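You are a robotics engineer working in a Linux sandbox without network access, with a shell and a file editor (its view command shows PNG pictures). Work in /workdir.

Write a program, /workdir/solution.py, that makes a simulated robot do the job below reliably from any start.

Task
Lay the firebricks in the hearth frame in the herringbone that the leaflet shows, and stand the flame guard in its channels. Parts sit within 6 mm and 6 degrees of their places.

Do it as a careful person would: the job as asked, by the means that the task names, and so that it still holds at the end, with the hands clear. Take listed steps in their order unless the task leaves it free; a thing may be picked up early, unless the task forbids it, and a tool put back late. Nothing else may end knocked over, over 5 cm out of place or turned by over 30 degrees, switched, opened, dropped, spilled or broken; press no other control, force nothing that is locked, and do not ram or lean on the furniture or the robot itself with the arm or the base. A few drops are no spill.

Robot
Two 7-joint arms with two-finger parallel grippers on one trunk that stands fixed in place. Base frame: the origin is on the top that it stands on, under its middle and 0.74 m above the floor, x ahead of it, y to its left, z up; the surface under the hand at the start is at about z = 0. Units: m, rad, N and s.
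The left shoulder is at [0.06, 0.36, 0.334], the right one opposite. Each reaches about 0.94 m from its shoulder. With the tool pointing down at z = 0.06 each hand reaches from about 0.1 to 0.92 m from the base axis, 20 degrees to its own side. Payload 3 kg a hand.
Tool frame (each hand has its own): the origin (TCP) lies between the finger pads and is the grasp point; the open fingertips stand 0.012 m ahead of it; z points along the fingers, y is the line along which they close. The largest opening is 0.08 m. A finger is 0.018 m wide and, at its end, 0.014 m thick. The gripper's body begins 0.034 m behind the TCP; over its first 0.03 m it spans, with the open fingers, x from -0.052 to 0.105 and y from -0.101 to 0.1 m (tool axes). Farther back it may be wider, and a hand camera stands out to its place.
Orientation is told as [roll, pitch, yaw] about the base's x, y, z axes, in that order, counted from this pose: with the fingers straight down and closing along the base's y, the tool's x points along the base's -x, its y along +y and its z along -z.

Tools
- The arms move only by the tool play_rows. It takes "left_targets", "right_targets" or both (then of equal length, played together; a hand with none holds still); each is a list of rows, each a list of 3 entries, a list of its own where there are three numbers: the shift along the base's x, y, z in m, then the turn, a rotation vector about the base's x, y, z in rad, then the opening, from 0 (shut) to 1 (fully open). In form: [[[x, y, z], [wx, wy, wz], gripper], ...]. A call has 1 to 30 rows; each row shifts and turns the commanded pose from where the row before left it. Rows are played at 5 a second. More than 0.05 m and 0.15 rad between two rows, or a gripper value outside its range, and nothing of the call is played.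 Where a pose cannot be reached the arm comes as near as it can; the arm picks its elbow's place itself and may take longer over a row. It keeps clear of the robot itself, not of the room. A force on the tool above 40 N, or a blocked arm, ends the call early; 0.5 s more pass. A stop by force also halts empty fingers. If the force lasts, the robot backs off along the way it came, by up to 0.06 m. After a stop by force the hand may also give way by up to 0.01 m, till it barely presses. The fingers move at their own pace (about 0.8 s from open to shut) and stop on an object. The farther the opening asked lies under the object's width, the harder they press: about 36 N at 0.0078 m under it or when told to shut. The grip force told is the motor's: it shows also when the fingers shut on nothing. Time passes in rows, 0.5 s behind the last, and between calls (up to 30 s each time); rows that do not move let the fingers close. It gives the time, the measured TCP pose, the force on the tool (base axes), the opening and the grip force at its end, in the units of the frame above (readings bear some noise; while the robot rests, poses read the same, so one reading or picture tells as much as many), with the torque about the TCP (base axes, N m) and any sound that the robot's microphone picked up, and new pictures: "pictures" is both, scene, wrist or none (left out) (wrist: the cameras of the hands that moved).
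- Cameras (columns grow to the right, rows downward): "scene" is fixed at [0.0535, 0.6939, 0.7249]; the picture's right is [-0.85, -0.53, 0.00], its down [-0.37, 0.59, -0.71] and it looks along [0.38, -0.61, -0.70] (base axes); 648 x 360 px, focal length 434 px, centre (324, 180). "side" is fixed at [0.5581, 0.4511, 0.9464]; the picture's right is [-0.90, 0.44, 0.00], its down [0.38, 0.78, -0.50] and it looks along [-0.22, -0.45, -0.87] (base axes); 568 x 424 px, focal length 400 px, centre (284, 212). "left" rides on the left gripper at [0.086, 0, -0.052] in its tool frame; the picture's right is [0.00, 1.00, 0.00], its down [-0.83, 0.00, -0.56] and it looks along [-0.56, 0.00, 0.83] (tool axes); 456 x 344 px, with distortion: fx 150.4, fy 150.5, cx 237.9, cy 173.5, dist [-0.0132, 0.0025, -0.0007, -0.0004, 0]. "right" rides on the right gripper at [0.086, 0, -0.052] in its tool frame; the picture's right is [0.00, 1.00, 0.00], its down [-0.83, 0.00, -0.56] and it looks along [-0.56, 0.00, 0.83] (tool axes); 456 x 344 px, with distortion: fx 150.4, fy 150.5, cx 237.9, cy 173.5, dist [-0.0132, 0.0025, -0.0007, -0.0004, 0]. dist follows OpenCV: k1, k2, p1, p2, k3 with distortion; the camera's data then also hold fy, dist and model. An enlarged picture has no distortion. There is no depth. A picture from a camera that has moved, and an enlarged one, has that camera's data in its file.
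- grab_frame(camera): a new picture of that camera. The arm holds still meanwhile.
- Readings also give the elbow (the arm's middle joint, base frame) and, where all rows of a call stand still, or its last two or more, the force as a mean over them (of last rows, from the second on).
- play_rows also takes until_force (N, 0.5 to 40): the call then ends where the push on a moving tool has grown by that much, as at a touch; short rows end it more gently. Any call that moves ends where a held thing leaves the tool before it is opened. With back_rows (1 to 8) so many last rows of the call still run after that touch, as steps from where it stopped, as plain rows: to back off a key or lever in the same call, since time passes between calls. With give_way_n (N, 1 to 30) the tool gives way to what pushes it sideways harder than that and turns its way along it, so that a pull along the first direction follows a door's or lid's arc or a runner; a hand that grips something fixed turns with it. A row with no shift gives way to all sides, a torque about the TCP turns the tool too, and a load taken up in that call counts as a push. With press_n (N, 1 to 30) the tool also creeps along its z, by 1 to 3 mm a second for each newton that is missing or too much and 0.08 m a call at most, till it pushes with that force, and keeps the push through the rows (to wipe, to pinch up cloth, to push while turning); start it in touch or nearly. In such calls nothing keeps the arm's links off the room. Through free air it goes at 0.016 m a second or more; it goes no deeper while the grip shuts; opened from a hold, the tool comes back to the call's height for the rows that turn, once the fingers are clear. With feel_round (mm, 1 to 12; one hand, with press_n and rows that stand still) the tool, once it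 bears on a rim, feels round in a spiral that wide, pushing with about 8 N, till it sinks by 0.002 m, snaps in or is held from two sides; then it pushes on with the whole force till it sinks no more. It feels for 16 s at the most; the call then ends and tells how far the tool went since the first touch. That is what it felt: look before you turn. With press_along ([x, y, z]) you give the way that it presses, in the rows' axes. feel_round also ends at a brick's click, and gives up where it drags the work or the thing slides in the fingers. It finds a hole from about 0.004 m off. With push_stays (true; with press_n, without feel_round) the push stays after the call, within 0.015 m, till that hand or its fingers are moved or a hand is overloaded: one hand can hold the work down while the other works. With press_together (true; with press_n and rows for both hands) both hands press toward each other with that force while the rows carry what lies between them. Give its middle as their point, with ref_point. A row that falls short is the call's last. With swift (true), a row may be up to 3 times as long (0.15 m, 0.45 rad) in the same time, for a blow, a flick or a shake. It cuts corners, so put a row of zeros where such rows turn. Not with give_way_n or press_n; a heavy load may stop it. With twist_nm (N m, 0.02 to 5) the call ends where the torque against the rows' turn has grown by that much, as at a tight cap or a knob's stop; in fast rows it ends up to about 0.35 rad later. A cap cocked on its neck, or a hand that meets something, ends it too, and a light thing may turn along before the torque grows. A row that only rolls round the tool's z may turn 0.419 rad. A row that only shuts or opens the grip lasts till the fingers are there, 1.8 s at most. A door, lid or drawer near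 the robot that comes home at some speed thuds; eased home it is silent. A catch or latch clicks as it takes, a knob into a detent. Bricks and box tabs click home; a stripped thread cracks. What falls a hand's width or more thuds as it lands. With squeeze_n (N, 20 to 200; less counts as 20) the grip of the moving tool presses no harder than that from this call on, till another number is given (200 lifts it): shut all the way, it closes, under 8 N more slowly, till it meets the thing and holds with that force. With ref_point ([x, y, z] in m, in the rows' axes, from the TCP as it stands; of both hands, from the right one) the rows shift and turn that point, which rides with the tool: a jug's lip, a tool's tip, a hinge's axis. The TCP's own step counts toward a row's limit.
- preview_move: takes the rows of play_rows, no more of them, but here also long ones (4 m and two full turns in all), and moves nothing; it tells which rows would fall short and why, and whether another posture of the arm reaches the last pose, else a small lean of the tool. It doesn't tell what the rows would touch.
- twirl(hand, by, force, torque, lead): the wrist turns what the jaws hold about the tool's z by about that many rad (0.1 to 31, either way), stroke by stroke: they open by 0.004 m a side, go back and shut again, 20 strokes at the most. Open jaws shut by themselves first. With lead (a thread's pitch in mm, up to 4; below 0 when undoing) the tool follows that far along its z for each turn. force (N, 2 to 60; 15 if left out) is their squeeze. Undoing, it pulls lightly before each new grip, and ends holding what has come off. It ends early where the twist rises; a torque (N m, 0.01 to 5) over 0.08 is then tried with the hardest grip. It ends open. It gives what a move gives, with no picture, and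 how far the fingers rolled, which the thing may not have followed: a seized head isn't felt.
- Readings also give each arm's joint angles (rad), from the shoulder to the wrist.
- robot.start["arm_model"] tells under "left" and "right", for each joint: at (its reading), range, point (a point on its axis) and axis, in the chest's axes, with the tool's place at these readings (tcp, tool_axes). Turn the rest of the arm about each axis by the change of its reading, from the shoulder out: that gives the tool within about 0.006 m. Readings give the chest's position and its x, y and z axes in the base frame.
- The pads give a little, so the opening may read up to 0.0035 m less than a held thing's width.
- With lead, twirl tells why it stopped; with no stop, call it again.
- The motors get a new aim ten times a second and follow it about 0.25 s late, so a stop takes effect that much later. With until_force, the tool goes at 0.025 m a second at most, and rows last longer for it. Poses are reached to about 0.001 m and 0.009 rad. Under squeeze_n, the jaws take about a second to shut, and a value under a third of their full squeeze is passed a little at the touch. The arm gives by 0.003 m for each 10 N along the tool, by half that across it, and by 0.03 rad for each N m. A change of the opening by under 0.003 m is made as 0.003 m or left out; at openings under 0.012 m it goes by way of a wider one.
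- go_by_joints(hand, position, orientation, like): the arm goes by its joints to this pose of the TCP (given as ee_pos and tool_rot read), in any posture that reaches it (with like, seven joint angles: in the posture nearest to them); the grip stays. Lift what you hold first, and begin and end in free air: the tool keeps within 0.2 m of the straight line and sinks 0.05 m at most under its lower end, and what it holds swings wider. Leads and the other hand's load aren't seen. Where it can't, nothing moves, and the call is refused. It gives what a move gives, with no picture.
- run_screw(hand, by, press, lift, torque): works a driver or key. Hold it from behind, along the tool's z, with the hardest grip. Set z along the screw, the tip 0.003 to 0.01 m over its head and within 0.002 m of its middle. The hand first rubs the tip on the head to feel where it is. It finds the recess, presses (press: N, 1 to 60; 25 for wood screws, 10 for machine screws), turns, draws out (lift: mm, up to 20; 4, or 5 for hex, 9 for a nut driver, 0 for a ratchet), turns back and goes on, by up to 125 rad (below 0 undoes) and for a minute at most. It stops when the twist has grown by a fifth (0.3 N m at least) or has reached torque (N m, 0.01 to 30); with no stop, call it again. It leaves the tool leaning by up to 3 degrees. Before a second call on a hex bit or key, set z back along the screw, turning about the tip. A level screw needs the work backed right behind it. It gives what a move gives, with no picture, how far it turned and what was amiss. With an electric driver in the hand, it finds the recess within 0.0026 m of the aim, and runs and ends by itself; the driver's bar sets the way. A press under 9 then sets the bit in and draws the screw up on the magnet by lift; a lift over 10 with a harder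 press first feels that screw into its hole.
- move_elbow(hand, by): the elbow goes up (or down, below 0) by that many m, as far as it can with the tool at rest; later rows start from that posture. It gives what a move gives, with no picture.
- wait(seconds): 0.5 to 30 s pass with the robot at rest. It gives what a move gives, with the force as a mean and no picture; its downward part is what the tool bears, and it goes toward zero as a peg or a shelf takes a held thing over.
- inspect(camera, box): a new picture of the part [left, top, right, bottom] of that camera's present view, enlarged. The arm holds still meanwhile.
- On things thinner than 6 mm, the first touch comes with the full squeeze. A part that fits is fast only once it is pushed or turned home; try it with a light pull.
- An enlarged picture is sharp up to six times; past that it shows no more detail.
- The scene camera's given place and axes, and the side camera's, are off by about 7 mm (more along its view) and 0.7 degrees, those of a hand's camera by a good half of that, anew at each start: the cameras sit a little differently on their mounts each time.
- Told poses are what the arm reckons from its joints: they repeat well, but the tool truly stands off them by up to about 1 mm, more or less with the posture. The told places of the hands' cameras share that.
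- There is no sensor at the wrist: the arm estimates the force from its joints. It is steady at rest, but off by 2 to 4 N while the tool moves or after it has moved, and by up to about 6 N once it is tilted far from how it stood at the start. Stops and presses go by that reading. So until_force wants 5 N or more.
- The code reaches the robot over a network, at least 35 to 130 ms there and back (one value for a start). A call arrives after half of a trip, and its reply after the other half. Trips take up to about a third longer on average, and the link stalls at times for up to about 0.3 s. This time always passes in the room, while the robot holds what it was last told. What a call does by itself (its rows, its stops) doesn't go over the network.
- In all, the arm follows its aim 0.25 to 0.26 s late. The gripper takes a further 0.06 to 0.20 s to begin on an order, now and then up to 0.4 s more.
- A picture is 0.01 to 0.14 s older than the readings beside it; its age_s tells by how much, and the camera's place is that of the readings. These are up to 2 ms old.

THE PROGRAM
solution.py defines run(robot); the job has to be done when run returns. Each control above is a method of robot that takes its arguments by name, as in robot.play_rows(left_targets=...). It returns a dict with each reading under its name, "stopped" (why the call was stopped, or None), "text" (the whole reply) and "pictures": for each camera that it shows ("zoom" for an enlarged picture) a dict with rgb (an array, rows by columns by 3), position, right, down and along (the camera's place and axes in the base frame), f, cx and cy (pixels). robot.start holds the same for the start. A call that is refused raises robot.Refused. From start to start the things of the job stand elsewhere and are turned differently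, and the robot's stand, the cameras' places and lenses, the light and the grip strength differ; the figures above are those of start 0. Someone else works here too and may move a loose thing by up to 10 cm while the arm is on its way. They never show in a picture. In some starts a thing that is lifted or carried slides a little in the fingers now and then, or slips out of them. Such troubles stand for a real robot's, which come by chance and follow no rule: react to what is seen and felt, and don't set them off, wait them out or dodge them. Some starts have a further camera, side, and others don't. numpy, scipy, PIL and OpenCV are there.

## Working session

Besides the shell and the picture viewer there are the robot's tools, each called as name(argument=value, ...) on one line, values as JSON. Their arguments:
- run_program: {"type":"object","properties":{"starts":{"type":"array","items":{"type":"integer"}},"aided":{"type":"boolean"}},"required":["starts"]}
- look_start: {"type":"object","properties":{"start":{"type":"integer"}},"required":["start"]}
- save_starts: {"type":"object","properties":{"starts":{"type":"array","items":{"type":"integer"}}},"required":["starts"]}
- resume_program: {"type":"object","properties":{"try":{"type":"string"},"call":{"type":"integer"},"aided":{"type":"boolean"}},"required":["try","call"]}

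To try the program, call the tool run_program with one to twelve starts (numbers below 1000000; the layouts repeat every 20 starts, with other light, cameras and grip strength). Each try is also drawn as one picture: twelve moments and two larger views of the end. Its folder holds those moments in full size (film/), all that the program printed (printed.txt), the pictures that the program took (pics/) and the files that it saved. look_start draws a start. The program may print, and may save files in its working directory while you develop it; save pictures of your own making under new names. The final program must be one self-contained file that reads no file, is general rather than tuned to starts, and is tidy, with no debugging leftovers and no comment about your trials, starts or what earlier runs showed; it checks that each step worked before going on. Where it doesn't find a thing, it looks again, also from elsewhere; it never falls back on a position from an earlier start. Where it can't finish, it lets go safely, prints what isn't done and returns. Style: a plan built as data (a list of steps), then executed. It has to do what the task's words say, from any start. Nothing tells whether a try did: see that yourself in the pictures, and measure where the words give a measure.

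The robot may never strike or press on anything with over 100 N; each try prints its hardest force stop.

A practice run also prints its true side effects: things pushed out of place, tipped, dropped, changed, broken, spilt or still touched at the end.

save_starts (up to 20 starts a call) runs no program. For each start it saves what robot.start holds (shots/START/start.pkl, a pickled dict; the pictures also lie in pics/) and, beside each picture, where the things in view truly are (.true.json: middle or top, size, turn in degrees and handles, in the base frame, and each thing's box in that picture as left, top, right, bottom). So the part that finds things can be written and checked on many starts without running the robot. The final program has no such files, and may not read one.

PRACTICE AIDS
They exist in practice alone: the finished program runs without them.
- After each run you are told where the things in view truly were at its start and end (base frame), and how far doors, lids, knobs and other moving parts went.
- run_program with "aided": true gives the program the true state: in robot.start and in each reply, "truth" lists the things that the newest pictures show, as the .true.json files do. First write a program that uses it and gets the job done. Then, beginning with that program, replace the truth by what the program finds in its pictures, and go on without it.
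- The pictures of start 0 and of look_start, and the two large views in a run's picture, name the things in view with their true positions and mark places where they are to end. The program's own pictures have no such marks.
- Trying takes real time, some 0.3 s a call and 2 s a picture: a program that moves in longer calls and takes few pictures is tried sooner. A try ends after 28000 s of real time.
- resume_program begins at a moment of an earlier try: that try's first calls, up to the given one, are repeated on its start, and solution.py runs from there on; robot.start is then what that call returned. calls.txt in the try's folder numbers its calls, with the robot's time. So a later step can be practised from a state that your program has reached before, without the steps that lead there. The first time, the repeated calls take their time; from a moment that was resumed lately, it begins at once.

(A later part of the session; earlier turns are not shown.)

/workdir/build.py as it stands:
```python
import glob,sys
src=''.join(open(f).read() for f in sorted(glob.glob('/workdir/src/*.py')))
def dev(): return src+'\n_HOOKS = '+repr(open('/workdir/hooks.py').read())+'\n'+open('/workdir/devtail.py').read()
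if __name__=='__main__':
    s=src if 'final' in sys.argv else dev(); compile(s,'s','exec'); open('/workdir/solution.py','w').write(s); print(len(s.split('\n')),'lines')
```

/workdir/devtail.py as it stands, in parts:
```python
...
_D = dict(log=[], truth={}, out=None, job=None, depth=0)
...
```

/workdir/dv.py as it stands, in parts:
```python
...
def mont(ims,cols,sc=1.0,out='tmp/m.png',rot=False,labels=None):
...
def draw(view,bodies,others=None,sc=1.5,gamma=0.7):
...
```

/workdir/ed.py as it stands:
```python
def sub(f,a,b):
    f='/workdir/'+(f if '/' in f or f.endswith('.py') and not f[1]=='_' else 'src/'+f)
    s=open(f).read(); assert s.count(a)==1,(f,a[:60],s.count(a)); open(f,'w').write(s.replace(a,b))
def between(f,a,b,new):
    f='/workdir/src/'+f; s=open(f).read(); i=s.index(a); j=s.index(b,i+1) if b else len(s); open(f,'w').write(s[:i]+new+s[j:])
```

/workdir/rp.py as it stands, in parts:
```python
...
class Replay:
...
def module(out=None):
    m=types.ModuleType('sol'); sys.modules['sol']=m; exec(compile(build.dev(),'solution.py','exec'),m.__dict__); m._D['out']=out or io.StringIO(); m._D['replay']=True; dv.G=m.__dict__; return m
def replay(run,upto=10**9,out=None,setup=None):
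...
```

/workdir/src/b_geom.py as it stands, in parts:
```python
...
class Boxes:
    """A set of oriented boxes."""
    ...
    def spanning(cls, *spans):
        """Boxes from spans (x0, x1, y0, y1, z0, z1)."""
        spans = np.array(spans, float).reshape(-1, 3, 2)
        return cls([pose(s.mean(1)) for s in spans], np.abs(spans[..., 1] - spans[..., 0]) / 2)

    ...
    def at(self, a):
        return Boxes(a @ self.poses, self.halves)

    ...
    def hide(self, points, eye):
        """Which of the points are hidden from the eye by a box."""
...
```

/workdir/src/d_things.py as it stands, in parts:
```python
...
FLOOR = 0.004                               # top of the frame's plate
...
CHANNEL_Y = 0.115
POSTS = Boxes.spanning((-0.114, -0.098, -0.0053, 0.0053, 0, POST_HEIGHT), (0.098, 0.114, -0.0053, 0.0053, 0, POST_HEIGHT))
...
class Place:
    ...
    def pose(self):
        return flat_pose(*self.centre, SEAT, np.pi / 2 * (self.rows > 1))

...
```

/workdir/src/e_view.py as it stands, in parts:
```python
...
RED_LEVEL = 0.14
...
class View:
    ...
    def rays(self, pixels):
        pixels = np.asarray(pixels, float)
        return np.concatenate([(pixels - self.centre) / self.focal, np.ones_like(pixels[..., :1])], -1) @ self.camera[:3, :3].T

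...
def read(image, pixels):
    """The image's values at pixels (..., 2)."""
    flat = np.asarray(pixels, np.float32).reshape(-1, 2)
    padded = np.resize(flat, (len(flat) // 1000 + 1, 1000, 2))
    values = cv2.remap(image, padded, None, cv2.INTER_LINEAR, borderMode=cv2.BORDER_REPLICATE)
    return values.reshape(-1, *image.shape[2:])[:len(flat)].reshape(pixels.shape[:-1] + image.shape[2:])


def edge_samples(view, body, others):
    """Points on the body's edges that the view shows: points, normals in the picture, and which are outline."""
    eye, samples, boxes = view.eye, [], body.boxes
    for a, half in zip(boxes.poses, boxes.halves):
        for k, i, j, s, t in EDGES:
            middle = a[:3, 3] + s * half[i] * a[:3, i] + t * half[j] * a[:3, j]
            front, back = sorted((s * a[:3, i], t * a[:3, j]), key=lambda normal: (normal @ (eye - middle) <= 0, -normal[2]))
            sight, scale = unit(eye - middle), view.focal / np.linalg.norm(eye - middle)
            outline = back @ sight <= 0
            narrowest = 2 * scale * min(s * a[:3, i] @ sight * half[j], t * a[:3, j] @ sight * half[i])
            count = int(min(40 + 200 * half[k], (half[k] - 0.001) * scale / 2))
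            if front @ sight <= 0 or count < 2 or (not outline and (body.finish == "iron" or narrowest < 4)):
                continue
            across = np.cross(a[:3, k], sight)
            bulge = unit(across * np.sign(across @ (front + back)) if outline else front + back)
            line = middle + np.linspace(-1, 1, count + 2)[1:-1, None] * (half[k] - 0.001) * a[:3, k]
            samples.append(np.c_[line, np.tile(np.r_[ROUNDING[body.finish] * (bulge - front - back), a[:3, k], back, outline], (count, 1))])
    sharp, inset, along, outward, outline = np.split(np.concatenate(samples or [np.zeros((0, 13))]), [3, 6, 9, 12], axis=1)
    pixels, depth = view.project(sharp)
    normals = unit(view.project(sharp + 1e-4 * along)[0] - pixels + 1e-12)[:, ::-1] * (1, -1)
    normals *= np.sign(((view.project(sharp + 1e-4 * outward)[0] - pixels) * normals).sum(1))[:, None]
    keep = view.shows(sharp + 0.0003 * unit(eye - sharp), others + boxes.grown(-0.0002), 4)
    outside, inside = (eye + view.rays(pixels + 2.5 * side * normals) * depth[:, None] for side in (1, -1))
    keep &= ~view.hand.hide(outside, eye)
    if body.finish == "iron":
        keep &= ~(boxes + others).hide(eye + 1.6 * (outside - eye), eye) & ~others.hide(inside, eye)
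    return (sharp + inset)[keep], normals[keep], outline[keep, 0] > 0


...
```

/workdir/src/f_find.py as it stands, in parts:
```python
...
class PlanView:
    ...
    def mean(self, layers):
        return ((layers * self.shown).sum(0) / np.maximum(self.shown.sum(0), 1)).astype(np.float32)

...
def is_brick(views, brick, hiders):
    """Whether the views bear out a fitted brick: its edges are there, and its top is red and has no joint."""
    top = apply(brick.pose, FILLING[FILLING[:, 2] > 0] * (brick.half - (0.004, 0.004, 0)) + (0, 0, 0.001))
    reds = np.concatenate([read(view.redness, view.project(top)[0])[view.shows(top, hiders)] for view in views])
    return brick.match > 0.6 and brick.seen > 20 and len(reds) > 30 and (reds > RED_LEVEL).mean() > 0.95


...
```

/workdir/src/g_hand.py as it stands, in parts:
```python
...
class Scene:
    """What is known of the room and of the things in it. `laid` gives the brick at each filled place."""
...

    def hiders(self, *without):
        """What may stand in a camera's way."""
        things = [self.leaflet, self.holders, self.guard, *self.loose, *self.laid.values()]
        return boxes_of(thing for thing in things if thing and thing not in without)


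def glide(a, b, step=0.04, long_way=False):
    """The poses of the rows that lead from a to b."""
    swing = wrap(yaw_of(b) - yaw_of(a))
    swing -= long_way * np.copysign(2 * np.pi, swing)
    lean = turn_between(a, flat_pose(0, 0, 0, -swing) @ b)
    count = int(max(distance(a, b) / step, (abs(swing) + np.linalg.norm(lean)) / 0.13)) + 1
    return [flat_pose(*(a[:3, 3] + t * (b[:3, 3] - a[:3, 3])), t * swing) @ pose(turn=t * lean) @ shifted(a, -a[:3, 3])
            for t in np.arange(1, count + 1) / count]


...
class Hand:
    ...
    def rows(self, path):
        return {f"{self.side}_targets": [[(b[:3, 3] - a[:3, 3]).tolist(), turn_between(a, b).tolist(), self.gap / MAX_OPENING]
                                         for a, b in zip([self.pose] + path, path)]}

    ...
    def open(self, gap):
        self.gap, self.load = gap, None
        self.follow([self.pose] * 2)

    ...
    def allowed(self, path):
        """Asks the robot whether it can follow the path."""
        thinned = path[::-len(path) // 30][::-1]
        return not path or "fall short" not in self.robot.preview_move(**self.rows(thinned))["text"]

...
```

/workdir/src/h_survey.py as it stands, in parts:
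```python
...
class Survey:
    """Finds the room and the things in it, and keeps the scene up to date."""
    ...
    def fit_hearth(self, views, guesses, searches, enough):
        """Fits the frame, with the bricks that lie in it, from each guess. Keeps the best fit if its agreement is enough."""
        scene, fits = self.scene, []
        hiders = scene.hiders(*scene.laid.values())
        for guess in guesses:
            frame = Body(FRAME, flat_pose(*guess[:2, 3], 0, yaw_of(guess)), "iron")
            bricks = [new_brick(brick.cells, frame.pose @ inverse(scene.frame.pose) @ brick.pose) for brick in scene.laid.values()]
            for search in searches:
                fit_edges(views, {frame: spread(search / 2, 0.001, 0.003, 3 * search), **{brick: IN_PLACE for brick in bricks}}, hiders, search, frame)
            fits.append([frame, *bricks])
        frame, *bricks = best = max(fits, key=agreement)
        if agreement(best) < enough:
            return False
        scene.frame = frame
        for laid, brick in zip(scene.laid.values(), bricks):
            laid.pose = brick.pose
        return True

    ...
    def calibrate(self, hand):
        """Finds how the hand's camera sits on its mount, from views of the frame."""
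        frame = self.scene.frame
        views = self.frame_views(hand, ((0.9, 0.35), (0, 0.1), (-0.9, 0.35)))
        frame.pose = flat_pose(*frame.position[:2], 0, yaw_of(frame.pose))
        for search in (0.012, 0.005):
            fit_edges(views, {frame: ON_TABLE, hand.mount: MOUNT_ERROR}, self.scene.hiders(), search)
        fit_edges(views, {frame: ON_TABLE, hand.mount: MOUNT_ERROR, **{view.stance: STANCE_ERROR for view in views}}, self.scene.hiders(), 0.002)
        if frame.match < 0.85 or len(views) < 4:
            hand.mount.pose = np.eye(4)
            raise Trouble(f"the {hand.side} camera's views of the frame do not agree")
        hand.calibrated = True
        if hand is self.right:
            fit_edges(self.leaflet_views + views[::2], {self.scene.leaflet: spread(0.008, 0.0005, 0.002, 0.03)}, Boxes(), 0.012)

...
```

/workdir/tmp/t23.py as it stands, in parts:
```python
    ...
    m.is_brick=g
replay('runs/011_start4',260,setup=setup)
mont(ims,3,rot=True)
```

View /workdir/tmp/m.png

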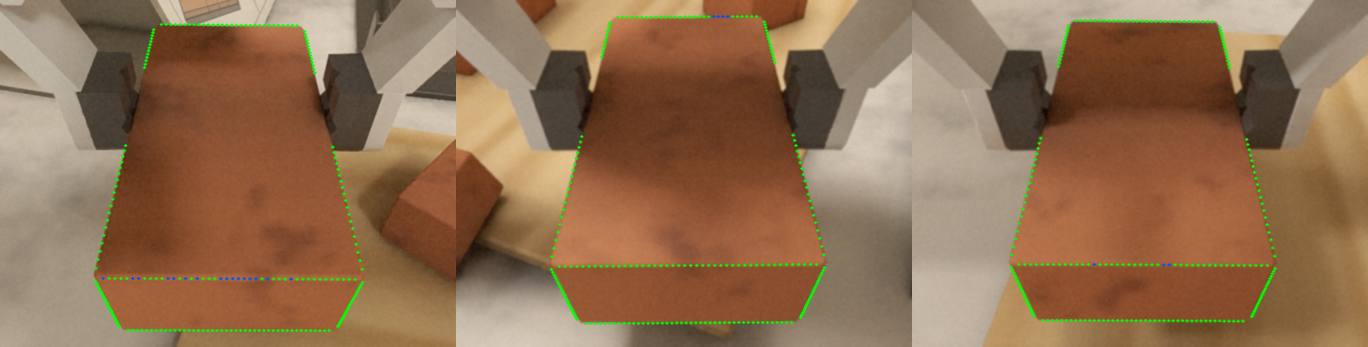

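```bash
cd /workdir; python - <<'E'
from ed import *
sub('f_find.py','''(brick.half - (0.004, 0.004, 0)) + (0, 0, 0.001))''','''(brick.half - (0.005, 0.005, -0.0003)))''')
sub('f_find.py','''(reds > RED_LEVEL).mean() > 0.95''','''(reds > 0.7 * RED_LEVEL).mean() > 0.93''')
sub('g_hand.py','''        thinned = path[::-len(path) // 30][::-1]
        return not path or "fall short" not in self.robot.preview_move(**self.rows(thinned))["text"]''','''        thinned = path[::-1 - len(path) // 30][::-1]
        return not path or "fall short" not in self.robot.preview_move(**self.rows(thinned))["text"]''')
E
grep -v '^    ' runs/011_start2/out.txt | cut -c1-210 | grep -B6 -A6 'held thing left' | head -30; grep -h 'follow_hearth\|is_seated' runs/011_start[27]/out.txt | cut -c1-150
cat > tmp/t24.py <<'E'
import sys; sys.path.insert(0,'.')
from rp import *
ims=[]
def setup(m):
    f=m.Survey.fit_hearth
    def g(s,views,*a):
        r=f(s,views,*a); k=len(m._D['log'])
        if k in (126,139,166): ims.extend(draw(v,[s.scene.frame,*s.scene.laid.values()],s.scene.hiders(*s.scene.laid.values()),1.0) for v in views)
        return r
    m.Survey.fit_hearth=g
    f2=m.is_brick
    m.is_brick=lambda *a: f2(*a) and len(m._D['log'])!=74
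replay('runs/011_start4',170,setup=setup)
mont(ims[0::2]+ims[1::2],3,rot=True)
E
python tmp/t24.py
```

```text
[208] follow_hearth (341.5,-101.1,-0.2 y5.5 t0.1) m0.97/516 err[ 0.6 -1.1 -0.2] -0.5/0.1 0s
[208] is_seated True off(-0.3,-1.0,-0.0 y-179.6 t0.0) 2(273.7,-183.9,14.8 y-174.1 t0.1) m0.96/299 err[-0.3 -0.9 -0.2] -0.1/0.1 0s
[208] is_seated True off(-0.5,0.4,-0.0 y-90.0 t0.0) 1(348.1,-175.4,14.9 y-84.5 t0.1) m0.97/176 err[ 1.1 -0.4 -0.1] 0.5/0.1 0s
[218] find_parts laid 2 loose 10 wall -0.694 guard (486.0,-394.0,38.0 y97.1 t0.0) m1.09/0 err[ 2. -3.  0.] 0.1/0.0
[218] lay ==== the long brick at column 4, row 1
[218] choose left cost 0.00 room 14.3 brick (378.7,91.7,19.5 y-0.1 t0.5) tool (0.0,0.0,15.0 y180.0 t0.0) aside 0 0s
[226] STOP play_rows stopped in row 4 (left hand): the held thing left the tool; the commanded pose is now the measured one
[226] take TROUBLE the left hand was stopped: stopped in row 4 (left hand): the held thing left the tool; the commanded pose is now the measured one
[226] lay TROUBLE the left hand was stopped: stopped in row 4 (left hand): the held thing left the tool; the commanded pose is now the measured one
[234] find_frame (342.4,-100.8,-1.0 y5.4 t0.0) m0.99/207 err[ 1.5 -0.8 -1. ] -0.6/0.0 6s
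[250] follow_hearth (341.4,-101.1,-0.2 y5.5 t0.1) m0.96/510 err[ 0.5 -1.2 -0.2] -0.5/0.1 0s
[250] is_seated True off(-0.5,-1.0,0.0 y-179.6 t0.0) 2(273.5,-184.1,14.8 y-174.1 t0.1) m0.96/299 err[-0.5 -1.1 -0.2] -0.1/0.1 0s
[250] is_seated True off(-0.6,0.4,-0.0 y-90.1 t0.0) 1(348.0,-175.4,14.9 y-84.6 t0.1) m0.98/177 err[ 1.  -0.4 -0.1] 0.4/0.1 0s
[260] find_parts laid 2 loose 10 wall -0.694 guard (486.0,-394.0,38.0 y97.1 t0.0) m1.09/0 err[ 2. -3.  0.] 0.1/0.0
[260] lay ==== the long brick at column 4, row 1
[54] follow_hearth (341.3,-101.1,-0.3 y5.5 t0.1) m1.00/649 err[ 0.4 -1.2 -0.3] -0.5/0.1 0s
[102] follow_hearth (341.3,-101.1,-0.4 y5.5 t0.1) m1.00/656 err[ 0.4 -1.1 -0.4] -0.5/0.1 0s
[126] follow_hearth (340.6,-99.5,-0.4 y5.7 t0.0) m1.00/93 err[-0.2  0.5 -0.4] -0.3/0.0 0s
[139] follow_hearth (340.6,-99.5,-0.2 y5.7 t0.0) m0.80/138 err[-0.3  0.4 -0.2] -0.3/0.0 0s
[139] is_seated True off(0.3,-1.0,0.0 y-179.7 t0.0) 2(273.7,-182.5,14.8 y-174.1 t0.0) m0.97/298 err[-0.3  0.5 -0.2] -0.1/0.0 0s
[153] follow_hearth (341.0,-99.1,0.3 y5.7 t0.1) m0.99/70 err[0.1 0.9 0.3] -0.3/0.1 0s
[166] follow_hearth (340.5,-99.2,0.2 y5.6 t0.1) m1.00/87 err[-0.4  0.8  0.2] -0.4/0.1 0s
[166] is_seated True off(-0.6,0.6,-0.1 y-90.0 t0.0) 1(347.2,-173.3,15.2 y-84.4 t0.1) m1.00/269 err[0.2 1.7 0.2] 0.6/0.1 0s
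[208] follow_hearth (341.5,-101.1,-0.2 y5.5 t0.1) m0.97/516 err[ 0.6 -1.1 -0.2] -0.5/0.1 0s
[208] is_seated True off(-0.3,-1.0,-0.0 y-179.6 t0.0) 2(273.7,-183.9,14.8 y-174.1 t0.1) m0.96/299 err[-0.3 -0.9 -0.2] -0.1/0.1 0s
[208] is_seated True off(-0.5,0.4,-0.0 y-90.0 t0.0) 1(348.1,-175.4,14.9 y-84.5 t0.1) m0.97/176 err[ 1.1 -0.4 -0.1] 0.5/0.1 0s
[250] follow_hearth (341.4,-101.1,-0.2 y5.5 t0.1) m0.96/510 err[ 0.5 -1.2 -0.2] -0.5/0.1 0s
[250] is_seated True off(-0.5,-1.0,0.0 y-179.6 t0.0) 2(273.5,-184.1,14.8 y-174.1 t0.1) m0.96/299 err[-0.5 -1.1 -0.2] -0.1/0.1 0s
[250] is_seated True off(-0.6,0.4,-0.0 y-90.1 t0.0) 1(348.0,-175.4,14.9 y-84.6 t0.1) m0.98/177 err[ 1.  -0.4 -0.1] 0.4/0.1 0s
[54] follow_hearth (342.5,-49.5,-0.4 y8.1 t0.0) m1.00/648 err[-0.8  1.4 -0.4] 0.1/0.0 0s
[82] follow_hearth (342.5,-49.5,-0.4 y8.1 t0.0) m1.00/650 err[-0.8  1.4 -0.4] 0.1/0.0 0s
[110] follow_hearth (342.3,-49.7,-0.4 y8.1 t0.0) m1.00/643 err[-1.   1.3 -0.4] 0.1/0.0 0s
[134] follow_hearth (343.4,-50.5,0.9 y8.5 t0.1) m0.86/184 err[0.1 0.4 0.9] 0.5/0.1 0s
[147] follow_hearth (343.4,-50.6,0.6 y8.5 t0.1) m0.70/251 err[0.1 0.3 0.6] 0.5/0.1 0s
[147] is_seated True off(-0.1,-0.1,0.0 y0.1 t0.0) 2(280.1,-136.0,15.5 y8.6 t0.1) m0.97/321 err[0.1 0.  0.5] -0.4/0.1 0s
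[190] follow_hearth (342.4,-49.6,-0.6 y8.1 t0.0) m0.97/551 err[-0.9  1.3 -0.6] 0.1/0.0 0s
[190] is_seated True off(-0.3,0.0,-0.0 y0.3 t0.0) 2(278.4,-134.4,14.4 y8.4 t0.0) m0.96/299 err[-1.6  1.6 -0.6] -0.6/0.0 0s
[218] follow_hearth (342.3,-49.4,-0.5 y8.1 t0.1) m0.98/542 err[-1.   1.5 -0.5] 0.1/0.1 0s
[218] is_seated True off(-0.2,-0.1,-0.0 y0.2 t0.0) 2(278.4,-134.4,14.4 y8.3 t0.1) m0.94/299 err[-1.6  1.6 -0.6] -0.7/0.1 0s
[242] follow_hearth (343.3,-50.8,0.6 y8.4 t0.1) m1.00/82 err[-0.1  0.1  0.7] 0.4/0.1 0s
[255] follow_hearth (343.4,-50.6,0.5 y8.4 t0.1) m0.84/100 err[0.1 0.3 0.5] 0.4/0.1 0s
[255] is_seated True off(0.1,-0.9,0.0 y-179.8 t0.0) 1(354.5,-125.8,15.4 y-171.4 t0.1) m0.99/282 err[0.5 0.2 0.4] 0.6/0.1 0s
[294] follow_hearth (342.3,-49.6,-0.5 y8.1 t0.1) m0.98/500 err[-1.   1.4 -0.5] 0.1/0.1 0s
[294] is_seated True off(-0.3,-0.1,-0.0 y0.2 t0.0) 2(278.3,-134.6,14.3 y8.3 t0.1) m0.98/299 err[-1.7  1.4 -0.7] -0.7/0.1 0s
[294] is_seated True off(0.0,-1.0,-0.0 y180.0 t0.0) 1(353.0,-124.8,14.5 y-171.9 t0.1) m0.98/175 err[-1.   1.2 -0.5] 0.1/0.1 0s
[342] follow_hearth (342.4,-49.4,-0.5 y8.1 t0.0) m0.97/500 err[-0.8  1.5 -0.5] 0.1/0.0 0s
[342] is_seated True off(-0.3,-0.1,-0.0 y0.3 t0.0) 2(278.5,-134.4,14.5 y8.4 t0.0) m0.98/245 err[-1.5  1.6 -0.5] -0.6/0.0 0s
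[342] is_seated True off(-0.1,-1.0,0.0 y179.8 t0.0) 1(353.0,-124.7,14.5 y-172.0 t0.0) m0.98/176 err[-1.   1.3 -0.5] -0.0/0.0 0s
lay brick 1: the brick is not in the fingers as it should be
```

View /workdir/tmp/m.png

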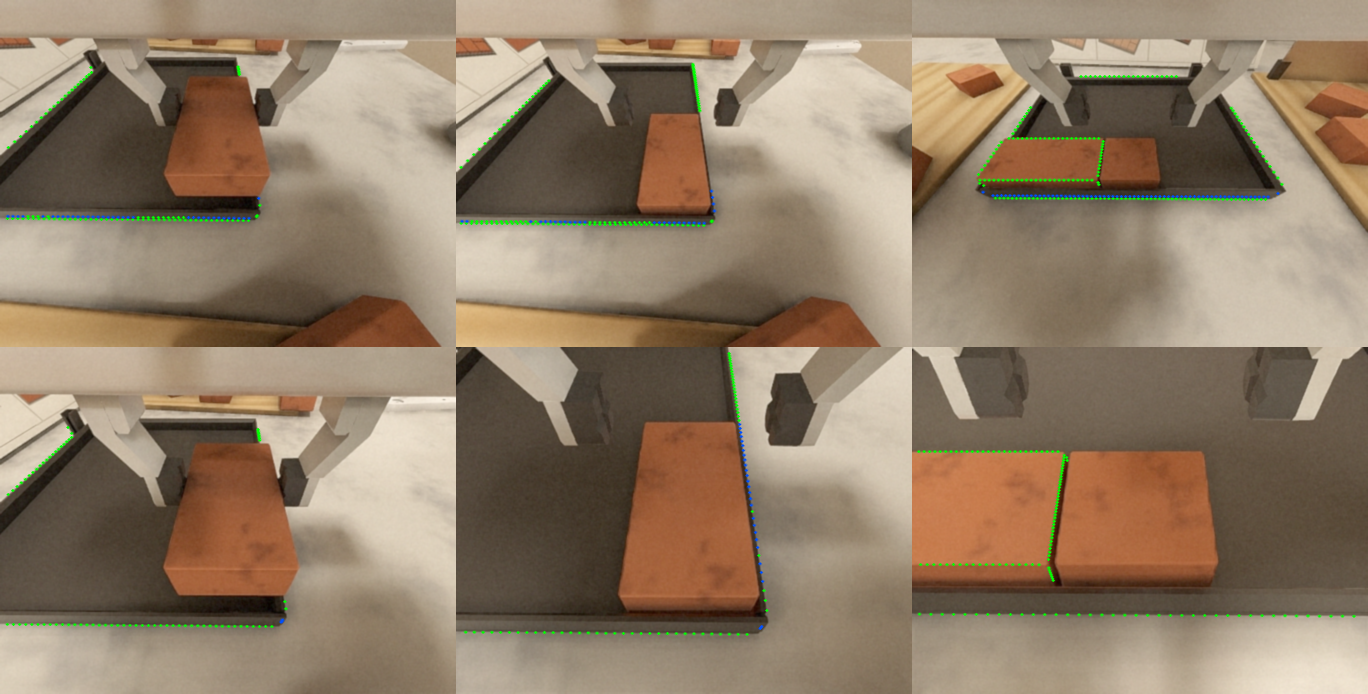

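```bash
cd /workdir; python - <<'E'
from ed import *
between('d_things.py','FRAME = ','GUARD = ','''RIM = Boxes.spanning(*[span for s in (-1, 1) for x, y, more, z in ((0.126, 0.101, 0.003, (FLOOR, 0.013)), (0.128, 0.103, 0.002, (0.013, 0.016)))
                       for span in ((s * x, s * (x + more), -y - more, y + more, *z), (-x - more, x + more, s * y, s * (y + more), *z))])
FRAME = Boxes.spanning((-0.1295, 0.1295, -0.1045, 0.1225, 0, FLOOR)) + RIM + POSTS.at(pose((0, CHANNEL_Y, FLOOR)))
''')
sub('e_view.py','''    outside, inside = (eye + view.rays(pixels + 2.5 * side * normals) * depth[:, None] for side in (1, -1))
    keep &= ~view.hand.hide(outside, eye)
    if body.finish == "iron":
        keep &= ~(boxes + others).hide(eye + 1.6 * (outside - eye), eye) & ~others.hide(inside, eye)
''','''    tests = [(view.hand, 2.5, 1.0)]
    if body.finish == "iron":
        tests += [(boxes, 0.2, 1.6), (boxes + others, 2.5, 1.6), (others, -3.0, 1.6)]
    for things, aside, beyond in tests:
        keep[keep] = ~things.hide(eye + view.rays((pixels + aside * normals)[keep]) * beyond * depth[keep, None], eye)
''')
between('g_hand.py','    def hiders','def glide','''    def hiders(self, *without):
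        """What may stand in a camera's way."""
        return self.leaflet.boxes + self.things(*without)


''')
f='h_survey.py'
sub(f,'hiders = scene.hiders(*scene.laid.values())','hiders = scene.hiders(scene.frame, *scene.laid.values())')
s=open('src/'+f).read().replace('self.scene.hiders(), ','self.scene.hiders(frame), '); open('src/'+f,'w').write(s)
E
cat > tmp/t25.py <<'E'
import sys; sys.path.insert(0,'.')
from rp import *
import itertools
m=module()
for run in ('runs/011_start2','runs/011_start4','runs/011_start7'):
    R=Replay(run); sc=m.Scene(); rd=dict(R.start)
    for n,a,r in R.log:
        if n in('play_rows','go_by_joints'): rd.update(r)
    rd['pictures']=R.start['pictures']
    print(run,[c[0] for c in R.log[-5:]]); print(''.join(l for l in open(run+'/out.txt') if 'choose' in l).split('\n')[-2][:150])
    for h in('left','right'): print(h,rd[h+'_ee_pos'],rd[h+'_tool_rot'],rd[h+'_joint angles'])
    for c in R.log[-6:]:
        if c[0]=='preview_move': print(c[2]['text'][:300])
    print([l[:120] for l in open(run+'/out.txt')][-28:-20])
E
python tmp/t25.py
```

```text
runs/011_start2 ['inspect', 'preview_move', 'play_rows', 'inspect', 'inspect']
[260] choose left cost 0.00 room 14.3 brick (378.5,93.1,19.6 y-0.2 t0.4) tool (0.0,0.0,15.0 y180.0 t0.0) aside 0 0s
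left [0.3148, 0.2141, 0.2176] [-0.002, 0.199, -0.004] [1.194, -0.705, -0.798, 2.861, -0.436, 1.044, 0.836]
right [0.3998, -0.3598, 0.4503] [-0.002, 0.004, -0.004] [0.276, -0.714, -0.201, 2.403, -0.134, 1.445, 0.143]
every row is in reach
['    try: _run(_Rec(robot))\n', '         ~~~~^^^^^^^^^^^^^\n', '  File "solution.py", line 1532, in run\n', '    step.action()\n', '    ~~~~~~~~~~~^^\n', '  File "solution.py", line 1493, in lay\n', '    self.layer.lay(self.survey.places[number])\n', '    ~~~~~~~~~~~~~~^^^^^^^^^^^^^^^^^^^^^^^^^^^^\n']
runs/011_start4 ['inspect', 'preview_move', 'play_rows', 'inspect', 'inspect']
[311] choose right cost 0.00 room 15.1 brick (261.8,149.6,20.3 y-179.6 t0.5) tool (0.0,0.0,15.0 y180.0 t0.0) aside 0 1s
left [0.4006, 0.3596, 0.4503] [0.002, 0.01, 0.001] [0.141, -0.693, -0.103, 2.4, -0.068, 1.443, 0.073]
right [0.445, -0.3723, 0.3191] [0.004, 0.544, 0.253] [1.185, -0.305, -1.082, 2.211, -0.293, 1.641, 0.01]
every row is in reach
['  File "solution.py", line 1593, in run\n', '    try: _run(_Rec(robot))\n', '         ~~~~^^^^^^^^^^^^^\n', '  File "solution.py", line 1532, in run\n', '    step.action()\n', '    ~~~~~~~~~~~^^\n', '  File "solution.py", line 1582, in g\n', '    try: r = f(*a, **k)\n']
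runs/011_start7 ['play_rows', 'preview_move', 'play_rows', 'inspect', 'inspect']
[304] choose left cost 0.00 room 15.4 brick (470.4,389.4,21.0 y-0.3 t1.1) tool (0.0,0.0,15.0 y180.0 t0.0) aside 0 0s
left [0.3993, 0.3597, 0.4504] [0.005, 0.0, -0.005] [0.649, -0.803, -0.456, 2.395, -0.328, 1.501, 0.34]
right [0.4453, -0.3588, 0.2706] [0.002, 0.553, 0.502] [1.03, -0.157, -0.902, 2.309, -0.295, 1.473, -0.223]
every row is in reach
every row is in reach
['  File "solution.py", line 1593, in run\n', '    try: _run(_Rec(robot))\n', '         ~~~~^^^^^^^^^^^^^\n', '  File "solution.py", line 1532, in run\n', '    step.action()\n', '    ~~~~~~~~~~~^^\n', '  File "solution.py", line 1582, in g\n', '    try: r = f(*a, **k)\n']
```

```bash
cd /workdir; python build.py
```

```text
1599 lines
```

run_program(starts=[0,1,2,4,7,9], aided=true)

```text
start 0: the program ran to its end; ended at 560 s after 476 calls; force stops 0; side effects: none; picture: runs/012_start0/film.png
truly, at the start (base frame, m): hearth frame middle [0.294, -0.054, 0.015], turned -101.0 degrees; long firebrick middle [0.346, -0.499, 0.018], turned 86.0 degrees; square firebrick middle [0.442, -0.398, 0.019], turned 72.0 degrees; long firebrick middle [0.329, -0.293, 0.019], turned -93.0 degrees; square firebrick middle [0.447, -0.285, 0.019], turned -30.0 degrees; long firebrick middle [0.226, -0.442, 0.019], turned 28.0 degrees; long firebrick middle [0.224, -0.29, 0.019], turned -18.0 degrees; long firebrick middle [0.32, 0.371, 0.019], turned 82.0 degrees; long firebrick middle [0.497, 0.264, 0.019], turned -173.0 degrees; long firebrick middle [0.232, 0.217, 0.019], turned -93.0 degrees; square firebrick middle [0.368, 0.25, 0.019], turned -135.0 degrees; square firebrick middle [0.437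, 0.373, 0.019], turned -152.0 degrees; long firebrick middle [0.236, 0.32, 0.019], turned -91.0 degrees; flame guard middle [0.49, -0.368, 0.038], turned -93.0 degrees; firebrick hearth leaflet middle [0.646, -0.067, 0.133], turned -91.0 degrees; parts board middle [0.351, 0.277, 0.004], turned -93.0 degrees
truly, at the end (base frame, m): hearth frame middle [0.294, -0.054, 0.015], turned -101.0 degrees; long firebrick middle [0.344, -0.013, 0.015], turned 170.0 degrees; square firebrick middle [0.442, -0.398, 0.019], turned 72.0 degrees; long firebrick middle [0.225, 0.036, 0.015], turned -101.0 degrees; square firebrick middle [0.211, -0.038, 0.015], turned -11.0 degrees; long firebrick middle [0.306, -0.081, 0.015], turned 79.0 degrees; long firebrick middle [0.265, -0.151, 0.015], turned -11.0 degrees; long firebrick middle [0.266, -0.023, 0.015], turned 79.0 degrees; long firebrick middle [0.227, -0.092, 0.015], turned 168.0 degrees; long firebrick middle [0.302, 0.046, 0.015], turned 169.0 degrees; square firebrick middle [0.359, -0.066, 0.015], turned 169.0 degrees; square firebrick middle [0.192, -0.137, 0.015], turned 169.0 degrees; long firebrick middle [0.236, 0.32, 0.019], turned -91.0 degrees; flame guard middle [0.49, -0.368, 0.038], turned -93.0 degrees; parts board middle [0.351, 0.277, 0.004], turned -93.0 degrees; teal t-shirt middle [0.246, 0.554, 0.032], its own corners (two of the hem, then the upper outer ends) [[0.161, 0.54, 0.002], [0.238, 0.558, 0.001], [0.294, 0.456, 0.001], [0.189, 0.628, 0.001]], the middle of its top edge [0.336, 0.526, 0.002], 21% lying open
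lay brick 11: no brick of that kind can be taken
lay brick 11: no brick of that kind can be taken
lay brick 11: no brick of that kind can be taken
lay brick 11: no brick of that kind can be taken
Not done: lay brick 11, lay brick 12, withdraw the hands

start 1: the program ran to its end; ended at 366 s after 316 calls; force stops 0; side effects: firebrick is still touched; picture: runs/012_start1/film.png
truly, at the start (base frame, m): hearth frame middle [0.388, -0.033, 0.015], turned 87.0 degrees; long firebrick middle [0.387, -0.5, 0.018], turned 13.0 degrees; square firebrick middle [0.403, -0.403, 0.019], turned 35.0 degrees; long firebrick middle [0.339, -0.273, 0.019], turned -177.0 degrees; square firebrick middle [0.442, -0.317, 0.019], turned -36.0 degrees; long firebrick middle [0.203, -0.462, 0.018], turned -48.0 degrees; long firebrick middle [0.207, -0.272, 0.018], turned 40.0 degrees; long firebrick middle [0.469, 0.278, 0.019], turned -92.0 degrees; long firebrick middle [0.319, 0.349, 0.019], turned -99.0 degrees; long firebrick middle [0.218, 0.194, 0.019], turned -67.0 degrees; square firebrick middle [0.321, 0.204, 0.019], turned -158.0 degrees; square firebrick middle [0.452, 0.398, 0.018], turned -155.0 degrees; long firebrick middle [0.235, 0.362, 0.019], turned -99.0 degrees; flame guard middle [0.51, -0.365, 0.038], turned -90.0 degrees; parts board middle [0.375, -0.365, 0.017], turned -90.0 degrees; firebrick hearth leaflet middle [0.647, -0.048, 0.133], turned -90.0 degrees
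truly, at the end (base frame, m): hearth frame middle [0.388, -0.033, 0.015], turned 87.0 degrees; long firebrick middle [0.394, -0.134, 0.015], turned 176.0 degrees; square firebrick middle [0.403, -0.403, 0.019], turned 35.0 degrees; long firebrick middle [0.451, 0.015, 0.015], turned 178.0 degrees; square firebrick middle [0.472, -0.036, 0.015], turned -3.0 degrees; long firebrick middle [0.203, -0.462, 0.018], turned -48.0 degrees; long firebrick middle [0.207, -0.273, 0.053], turned 40.0 degrees; long firebrick middle [0.469, -0.111, 0.015], turned -93.0 degrees; long firebrick middle [0.42, -0.06, 0.015], turned 87.0 degrees; long firebrick middle [0.405, 0.068, 0.015], turned 177.0 degrees; square firebrick middle [0.479, 0.064, 0.015], turned 177.0 degrees; square firebrick middle [0.452, 0.398, 0.018], turned -155.0 degrees; long firebrick middle [0.235, 0.362, 0.019], turned -99.0 degrees; flame guard middle [0.51, -0.365, 0.038], turned -90.0 degrees; parts board middle [0.375, -0.365, 0.017], turned -90.0 degrees
lay brick 7: the left arm finds no way
lay brick 8: the left arm finds no way
CRASH      ~^^^^^^^^^
  File "solution.py", line 1463, in put_aside
    hand.travel([(raised(low, HOVER), [low])])
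    ~~~~~~~~~~~^^^^^^^^^^^^^^^^^^^^^^^^^^^^^^^
  File "solution.py", line 1088, in travel
    raise Trouble(f"the {self.side} arm finds no way")
<run_path>.Trouble: the left arm finds no way

start 2: the program ran to its end; ended at 602 s after 527 calls; force stops 0; side effects: none; picture: runs/012_start2/film.png
truly, at the start (base frame, m): hearth frame middle [0.34, -0.091, 0.015], turned 6.0 degrees; long firebrick middle [0.328, -0.476, 0.019], turned -83.0 degrees; square firebrick middle [0.441, -0.468, 0.019], turned 164.0 degrees; long firebrick middle [0.313, -0.345, 0.019], turned -83.0 degrees; square firebrick middle [0.385, -0.343, 0.019], turned -24.0 degrees; long firebrick middle [0.22, -0.418, 0.019], turned 170.0 degrees; long firebrick middle [0.224, -0.294, 0.019], turned 171.0 degrees; long firebrick middle [0.27, 0.128, 0.019], turned -129.0 degrees; long firebrick middle [0.345, 0.281, 0.019], turned -90.0 degrees; long firebrick middle [0.441, 0.24, 0.019], turned 10.0 degrees; square firebrick middle [0.49, 0.123, 0.019], turned 166.0 degrees; square firebrick middle [0.276, 0.314, 0.019], turned -16.0 degrees; long firebrick middle [0.246, 0.236, 0.019], turned 0.0 degrees; flame guard middle [0.484, -0.391, 0.038], turned -83.0 degrees; firebrick hearth leaflet middle [0.652, -0.097, 0.133], turned -90.0 degrees; parts board middle [0.35, -0.407, 0.017], turned -83.0 degrees
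truly, at the end (base frame, m): hearth frame middle [0.34, -0.091, 0.015], turned 6.0 degrees; long firebrick middle [0.363, -0.072, 0.015], turned -174.0 degrees; square firebrick middle [0.233, -0.037, 0.015], turned -85.0 degrees; long firebrick middle [0.44, -0.092, 0.015], turned -84.0 degrees; square firebrick middle [0.448, -0.166, 0.015], turned 6.0 degrees; long firebrick middle [0.408, -0.018, 0.015], turned 6.0 degrees; long firebrick middle [0.396, -0.147, 0.015], turned -84.0 degrees; long firebrick middle [0.318, -0.127, 0.015], turned -174.0 degrees; long firebrick middle [0.24, -0.112, 0.015], turned 96.0 degrees; long firebrick middle [0.274, -0.184, 0.015], turned 6.0 degrees; square firebrick middle [0.348, -0.175, 0.015], turned 95.0 degrees; square firebrick middle [0.334, -0.025, 0.015], turned -174.0 degrees; long firebrick middle [0.288, -0.055, 0.015], turned -85.0 degrees; flame guard middle [0.484, -0.391, 0.038], turned -83.0 degrees
lay brick 1: the left hand was stopped: stopped in row 19 (left hand): the held thing left the tool; the commanded pose is now the measured one
lay brick 9: the left arm finds no way
lay brick 9: the left arm finds no way
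The hearth is finished.

start 4: the program ran to its end; ended at 584 s after 507 calls; force stops 0; side effects: none; picture: runs/012_start4/film.png
truly, at the start (base frame, m): hearth frame middle [0.378, -0.042, 0.015], turned -87.0 degrees; long firebrick middle [0.35, -0.502, 0.019], turned -79.0 degrees; square firebrick middle [0.439, -0.46, 0.019], turned -22.0 degrees; long firebrick middle [0.332, -0.309, 0.019], turned -93.0 degrees; square firebrick middle [0.406, -0.313, 0.019], turned 39.0 degrees; long firebrick middle [0.219, -0.474, 0.019], turned 152.0 degrees; long firebrick middle [0.208, -0.284, 0.019], turned -94.0 degrees; long firebrick middle [0.528, 0.232, 0.019], turned -76.0 degrees; long firebrick middle [0.35, 0.348, 0.019], turned 7.0 degrees; long firebrick middle [0.24, 0.161, 0.019], turned -156.0 degrees; square firebrick middle [0.44, 0.202, 0.019], turned -31.0 degrees; square firebrick middle [0.474, 0.336, 0.019], turned -150.0 degrees; long firebrick middle [0.208, 0.286, 0.018], turned 92.0 degrees; flame guard middle [0.493, -0.384, 0.038], turned -93.0 degrees; firebrick hearth leaflet middle [0.645, -0.066, 0.133], turned -91.0 degrees; parts board middle [0.359, -0.376, 0.017], turned -93.0 degrees
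truly, at the end (base frame, m): hearth frame middle [0.378, -0.042, 0.015], turned -87.0 degrees; long firebrick middle [0.342, -0.018, 0.015], turned 93.0 degrees; square firebrick middle [0.444, -0.039, 0.015], turned 3.0 degrees; long firebrick middle [0.361, 0.058, 0.015], turned 4.0 degrees; square firebrick middle [0.406, -0.313, 0.019], turned 39.0 degrees; long firebrick middle [0.396, -0.068, 0.015], turned 93.0 degrees; long firebrick middle [0.416, 0.01, 0.015], turned 3.0 degrees; long firebrick middle [0.289, 0.028, 0.015], turned -86.0 degrees; long firebrick middle [0.374, -0.143, 0.015], turned 3.0 degrees; long firebrick middle [0.322, -0.096, 0.015], turned -177.0 degrees; square firebrick middle [0.294, -0.046, 0.015], turned 3.0 degrees; square firebrick middle [0.3, -0.146, 0.015], turned -176.0 degrees; long firebrick middle [0.208, 0.286, 0.018], turned 92.0 degrees; flame guard middle [0.493, -0.384, 0.038], turned -93.0 degrees; parts board middle [0.375, 0.265, 0.004], turned -90.0 degrees; teal t-shirt middle [0.246, 0.554, 0.032], its own corners (two of the hem, then the upper outer ends) [[0.161, 0.54, 0.002], [0.238, 0.558, 0.001], [0.294, 0.456, 0.001], [0.189, 0.628, 0.001]], the middle of its top edge [0.336, 0.526, 0.002], 21% lying open
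lay brick 11: there is no room for the fingers
lay brick 11: no brick of that kind can be taken
lay brick 11: no brick of that kind can be taken
lay brick 11: no brick of that kind can be taken
Not done: lay brick 11, lay brick 12, withdraw the hands

start 7: the program ran to its end; ended at 499 s after 406 calls; force stops 0; side effects: none; picture: runs/012_start7/film.png
truly, at the start (base frame, m): hearth frame middle [0.342, -0.042, 0.015], turned 8.0 degrees; long firebrick middle [0.343, -0.442, 0.019], turned -89.0 degrees; square firebrick middle [0.431, -0.473, 0.019], turned 90.0 degrees; long firebrick middle [0.342, -0.311, 0.019], turned -89.0 degrees; square firebrick middle [0.427, -0.326, 0.019], turned -89.0 degrees; long firebrick middle [0.215, -0.471, 0.019], turned -163.0 degrees; long firebrick middle [0.237, -0.277, 0.019], turned -129.0 degrees; long firebrick middle [0.345, 0.199, 0.019], turned -90.0 degrees; long firebrick middle [0.492, 0.391, 0.019], turned -140.0 degrees; long firebrick middle [0.217, 0.217, 0.019], turned -154.0 degrees; square firebrick middle [0.523, 0.208, 0.019], turned 91.0 degrees; square firebrick middle [0.546, 0.29, 0.017], turned 79.0 degrees; long firebrick middle [0.249, 0.325, 0.019], turned -86.0 degrees; flame guard middle [0.507, -0.375, 0.038], turned -89.0 degrees; parts board middle [0.375, 0.265, 0.004], turned -90.0 degrees; parts board middle [0.372, -0.376, 0.017], turned -89.0 degrees
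truly, at the end (base frame, m): hearth frame middle [0.342, -0.042, 0.015], turned 8.0 degrees; long firebrick middle [0.286, -0.008, 0.015], turned -82.0 degrees; square firebrick middle [0.332, 0.025, 0.015], turned -172.0 degrees; long firebrick middle [0.4, -0.093, 0.015], turned -81.0 degrees; square firebrick middle [0.454, -0.11, 0.015], turned -82.0 degrees; long firebrick middle [0.407, 0.036, 0.015], turned 8.0 degrees; long firebrick middle [0.443, -0.037, 0.015], turned -82.0 degrees; long firebrick middle [0.322, -0.078, 0.015], turned -172.0 degrees; long firebrick middle [0.279, -0.135, 0.015], turned -172.0 degrees; long firebrick middle [0.244, -0.064, 0.015], turned -82.0 degrees; square firebrick middle [0.353, -0.125, 0.015], turned 9.0 degrees; square firebrick middle [0.233, 0.009, 0.015], turned 98.0 degrees; long firebrick middle [0.363, -0.021, 0.015], turned -171.0 degrees; flame guard middle [0.507, -0.375, 0.038], turned -89.0 degrees; parts board middle [0.372, -0.376, 0.017], turned -89.0 degrees
The hearth is finished.

start 9: the program ran to its end; ended at 675 s after 547 calls; force stops 0; side effects: none; picture: runs/012_start9/film.png
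truly, at the start (base frame, m): hearth frame middle [0.349, 0.064, 0.015], turned -17.0 degrees; long firebrick middle [0.232, -0.391, 0.019], turned -14.0 degrees; square firebrick middle [0.434, -0.351, 0.019], turned 9.0 degrees; long firebrick middle [0.368, -0.225, 0.019], turned 33.0 degrees; square firebrick middle [0.342, -0.352, 0.019], turned -58.0 degrees; long firebrick middle [0.223, -0.308, 0.019], turned 0.0 degrees; long firebrick middle [0.203, -0.16, 0.018], turned -5.0 degrees; long firebrick middle [0.345, 0.299, 0.019], turned -90.0 degrees; long firebrick middle [0.345, 0.431, 0.019], turned -90.0 degrees; long firebrick middle [0.207, 0.282, 0.018], turned -126.0 degrees; square firebrick middle [0.21, 0.402, 0.018], turned -40.0 degrees; square firebrick middle [0.529, 0.399, 0.019], turned 156.0 degrees; long firebrick middle [0.434, 0.506, 0.018], turned -113.0 degrees; flame guard middle [0.51, -0.265, 0.038], turned -90.0 degrees; firebrick hearth leaflet middle [0.641, 0.05, 0.133], turned -90.0 degrees; parts board middle [0.375, 0.365, 0.004], turned -90.0 degrees
truly, at the end (base frame, m): hearth frame middle [0.349, 0.064, 0.015], turned -17.0 degrees; long firebrick middle [0.441, 0.024, 0.015], turned -107.0 degrees; square firebrick middle [0.368, 0.127, 0.015], turned 74.0 degrees; long firebrick middle [0.253, 0.004, 0.015], turned -17.0 degrees; square firebrick middle [0.325, -0.017, 0.015], turned -17.0 degrees; long firebrick middle [0.315, 0.038, 0.015], turned 163.0 degrees; long firebrick middle [0.38, -0.008, 0.015], turned -106.0 degrees; long firebrick middle [0.25, 0.083, 0.015], turned -107.0 degrees; long firebrick middle [0.312, 0.118, 0.015], turned -107.0 degrees; long firebrick middle [0.207, 0.282, 0.018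], turned -126.0 degrees; square firebrick middle [0.21, 0.402, 0.018], turned -40.0 degrees; square firebrick middle [0.42, -0.047, 0.015], turned 73.0 degrees; long firebrick middle [0.377, 0.071, 0.015], turned 163.0 degrees; flame guard middle [0.51, -0.265, 0.038], turned -90.0 degrees; parts board middle [0.375, 0.365, 0.004], turned -90.0 degrees; teal t-shirt middle [0.246, 0.654, 0.032], its own corners (two of the hem, then the upper outer ends) [[0.161, 0.64, 0.002], [0.238, 0.658, 0.001], [0.294, 0.556, 0.001], [0.189, 0.728, 0.001]], the middle of its top edge [0.336, 0.626, 0.002], 21% lying open
calibrate the left camera: the right hand was stopped: stopped in row 15 (right hand): the arm was blocked (forearm on something outside); the commanded pose is now the measured one
lay brick 1: the brick is not where it was
lay brick 11: no brick of that kind can be taken
lay brick 11: no brick of that kind can be taken
lay brick 11: no brick of that kind can be taken
lay brick 11: no brick of that kind can be taken
Not done: lay brick 11, lay brick 12, withdraw the hands
```

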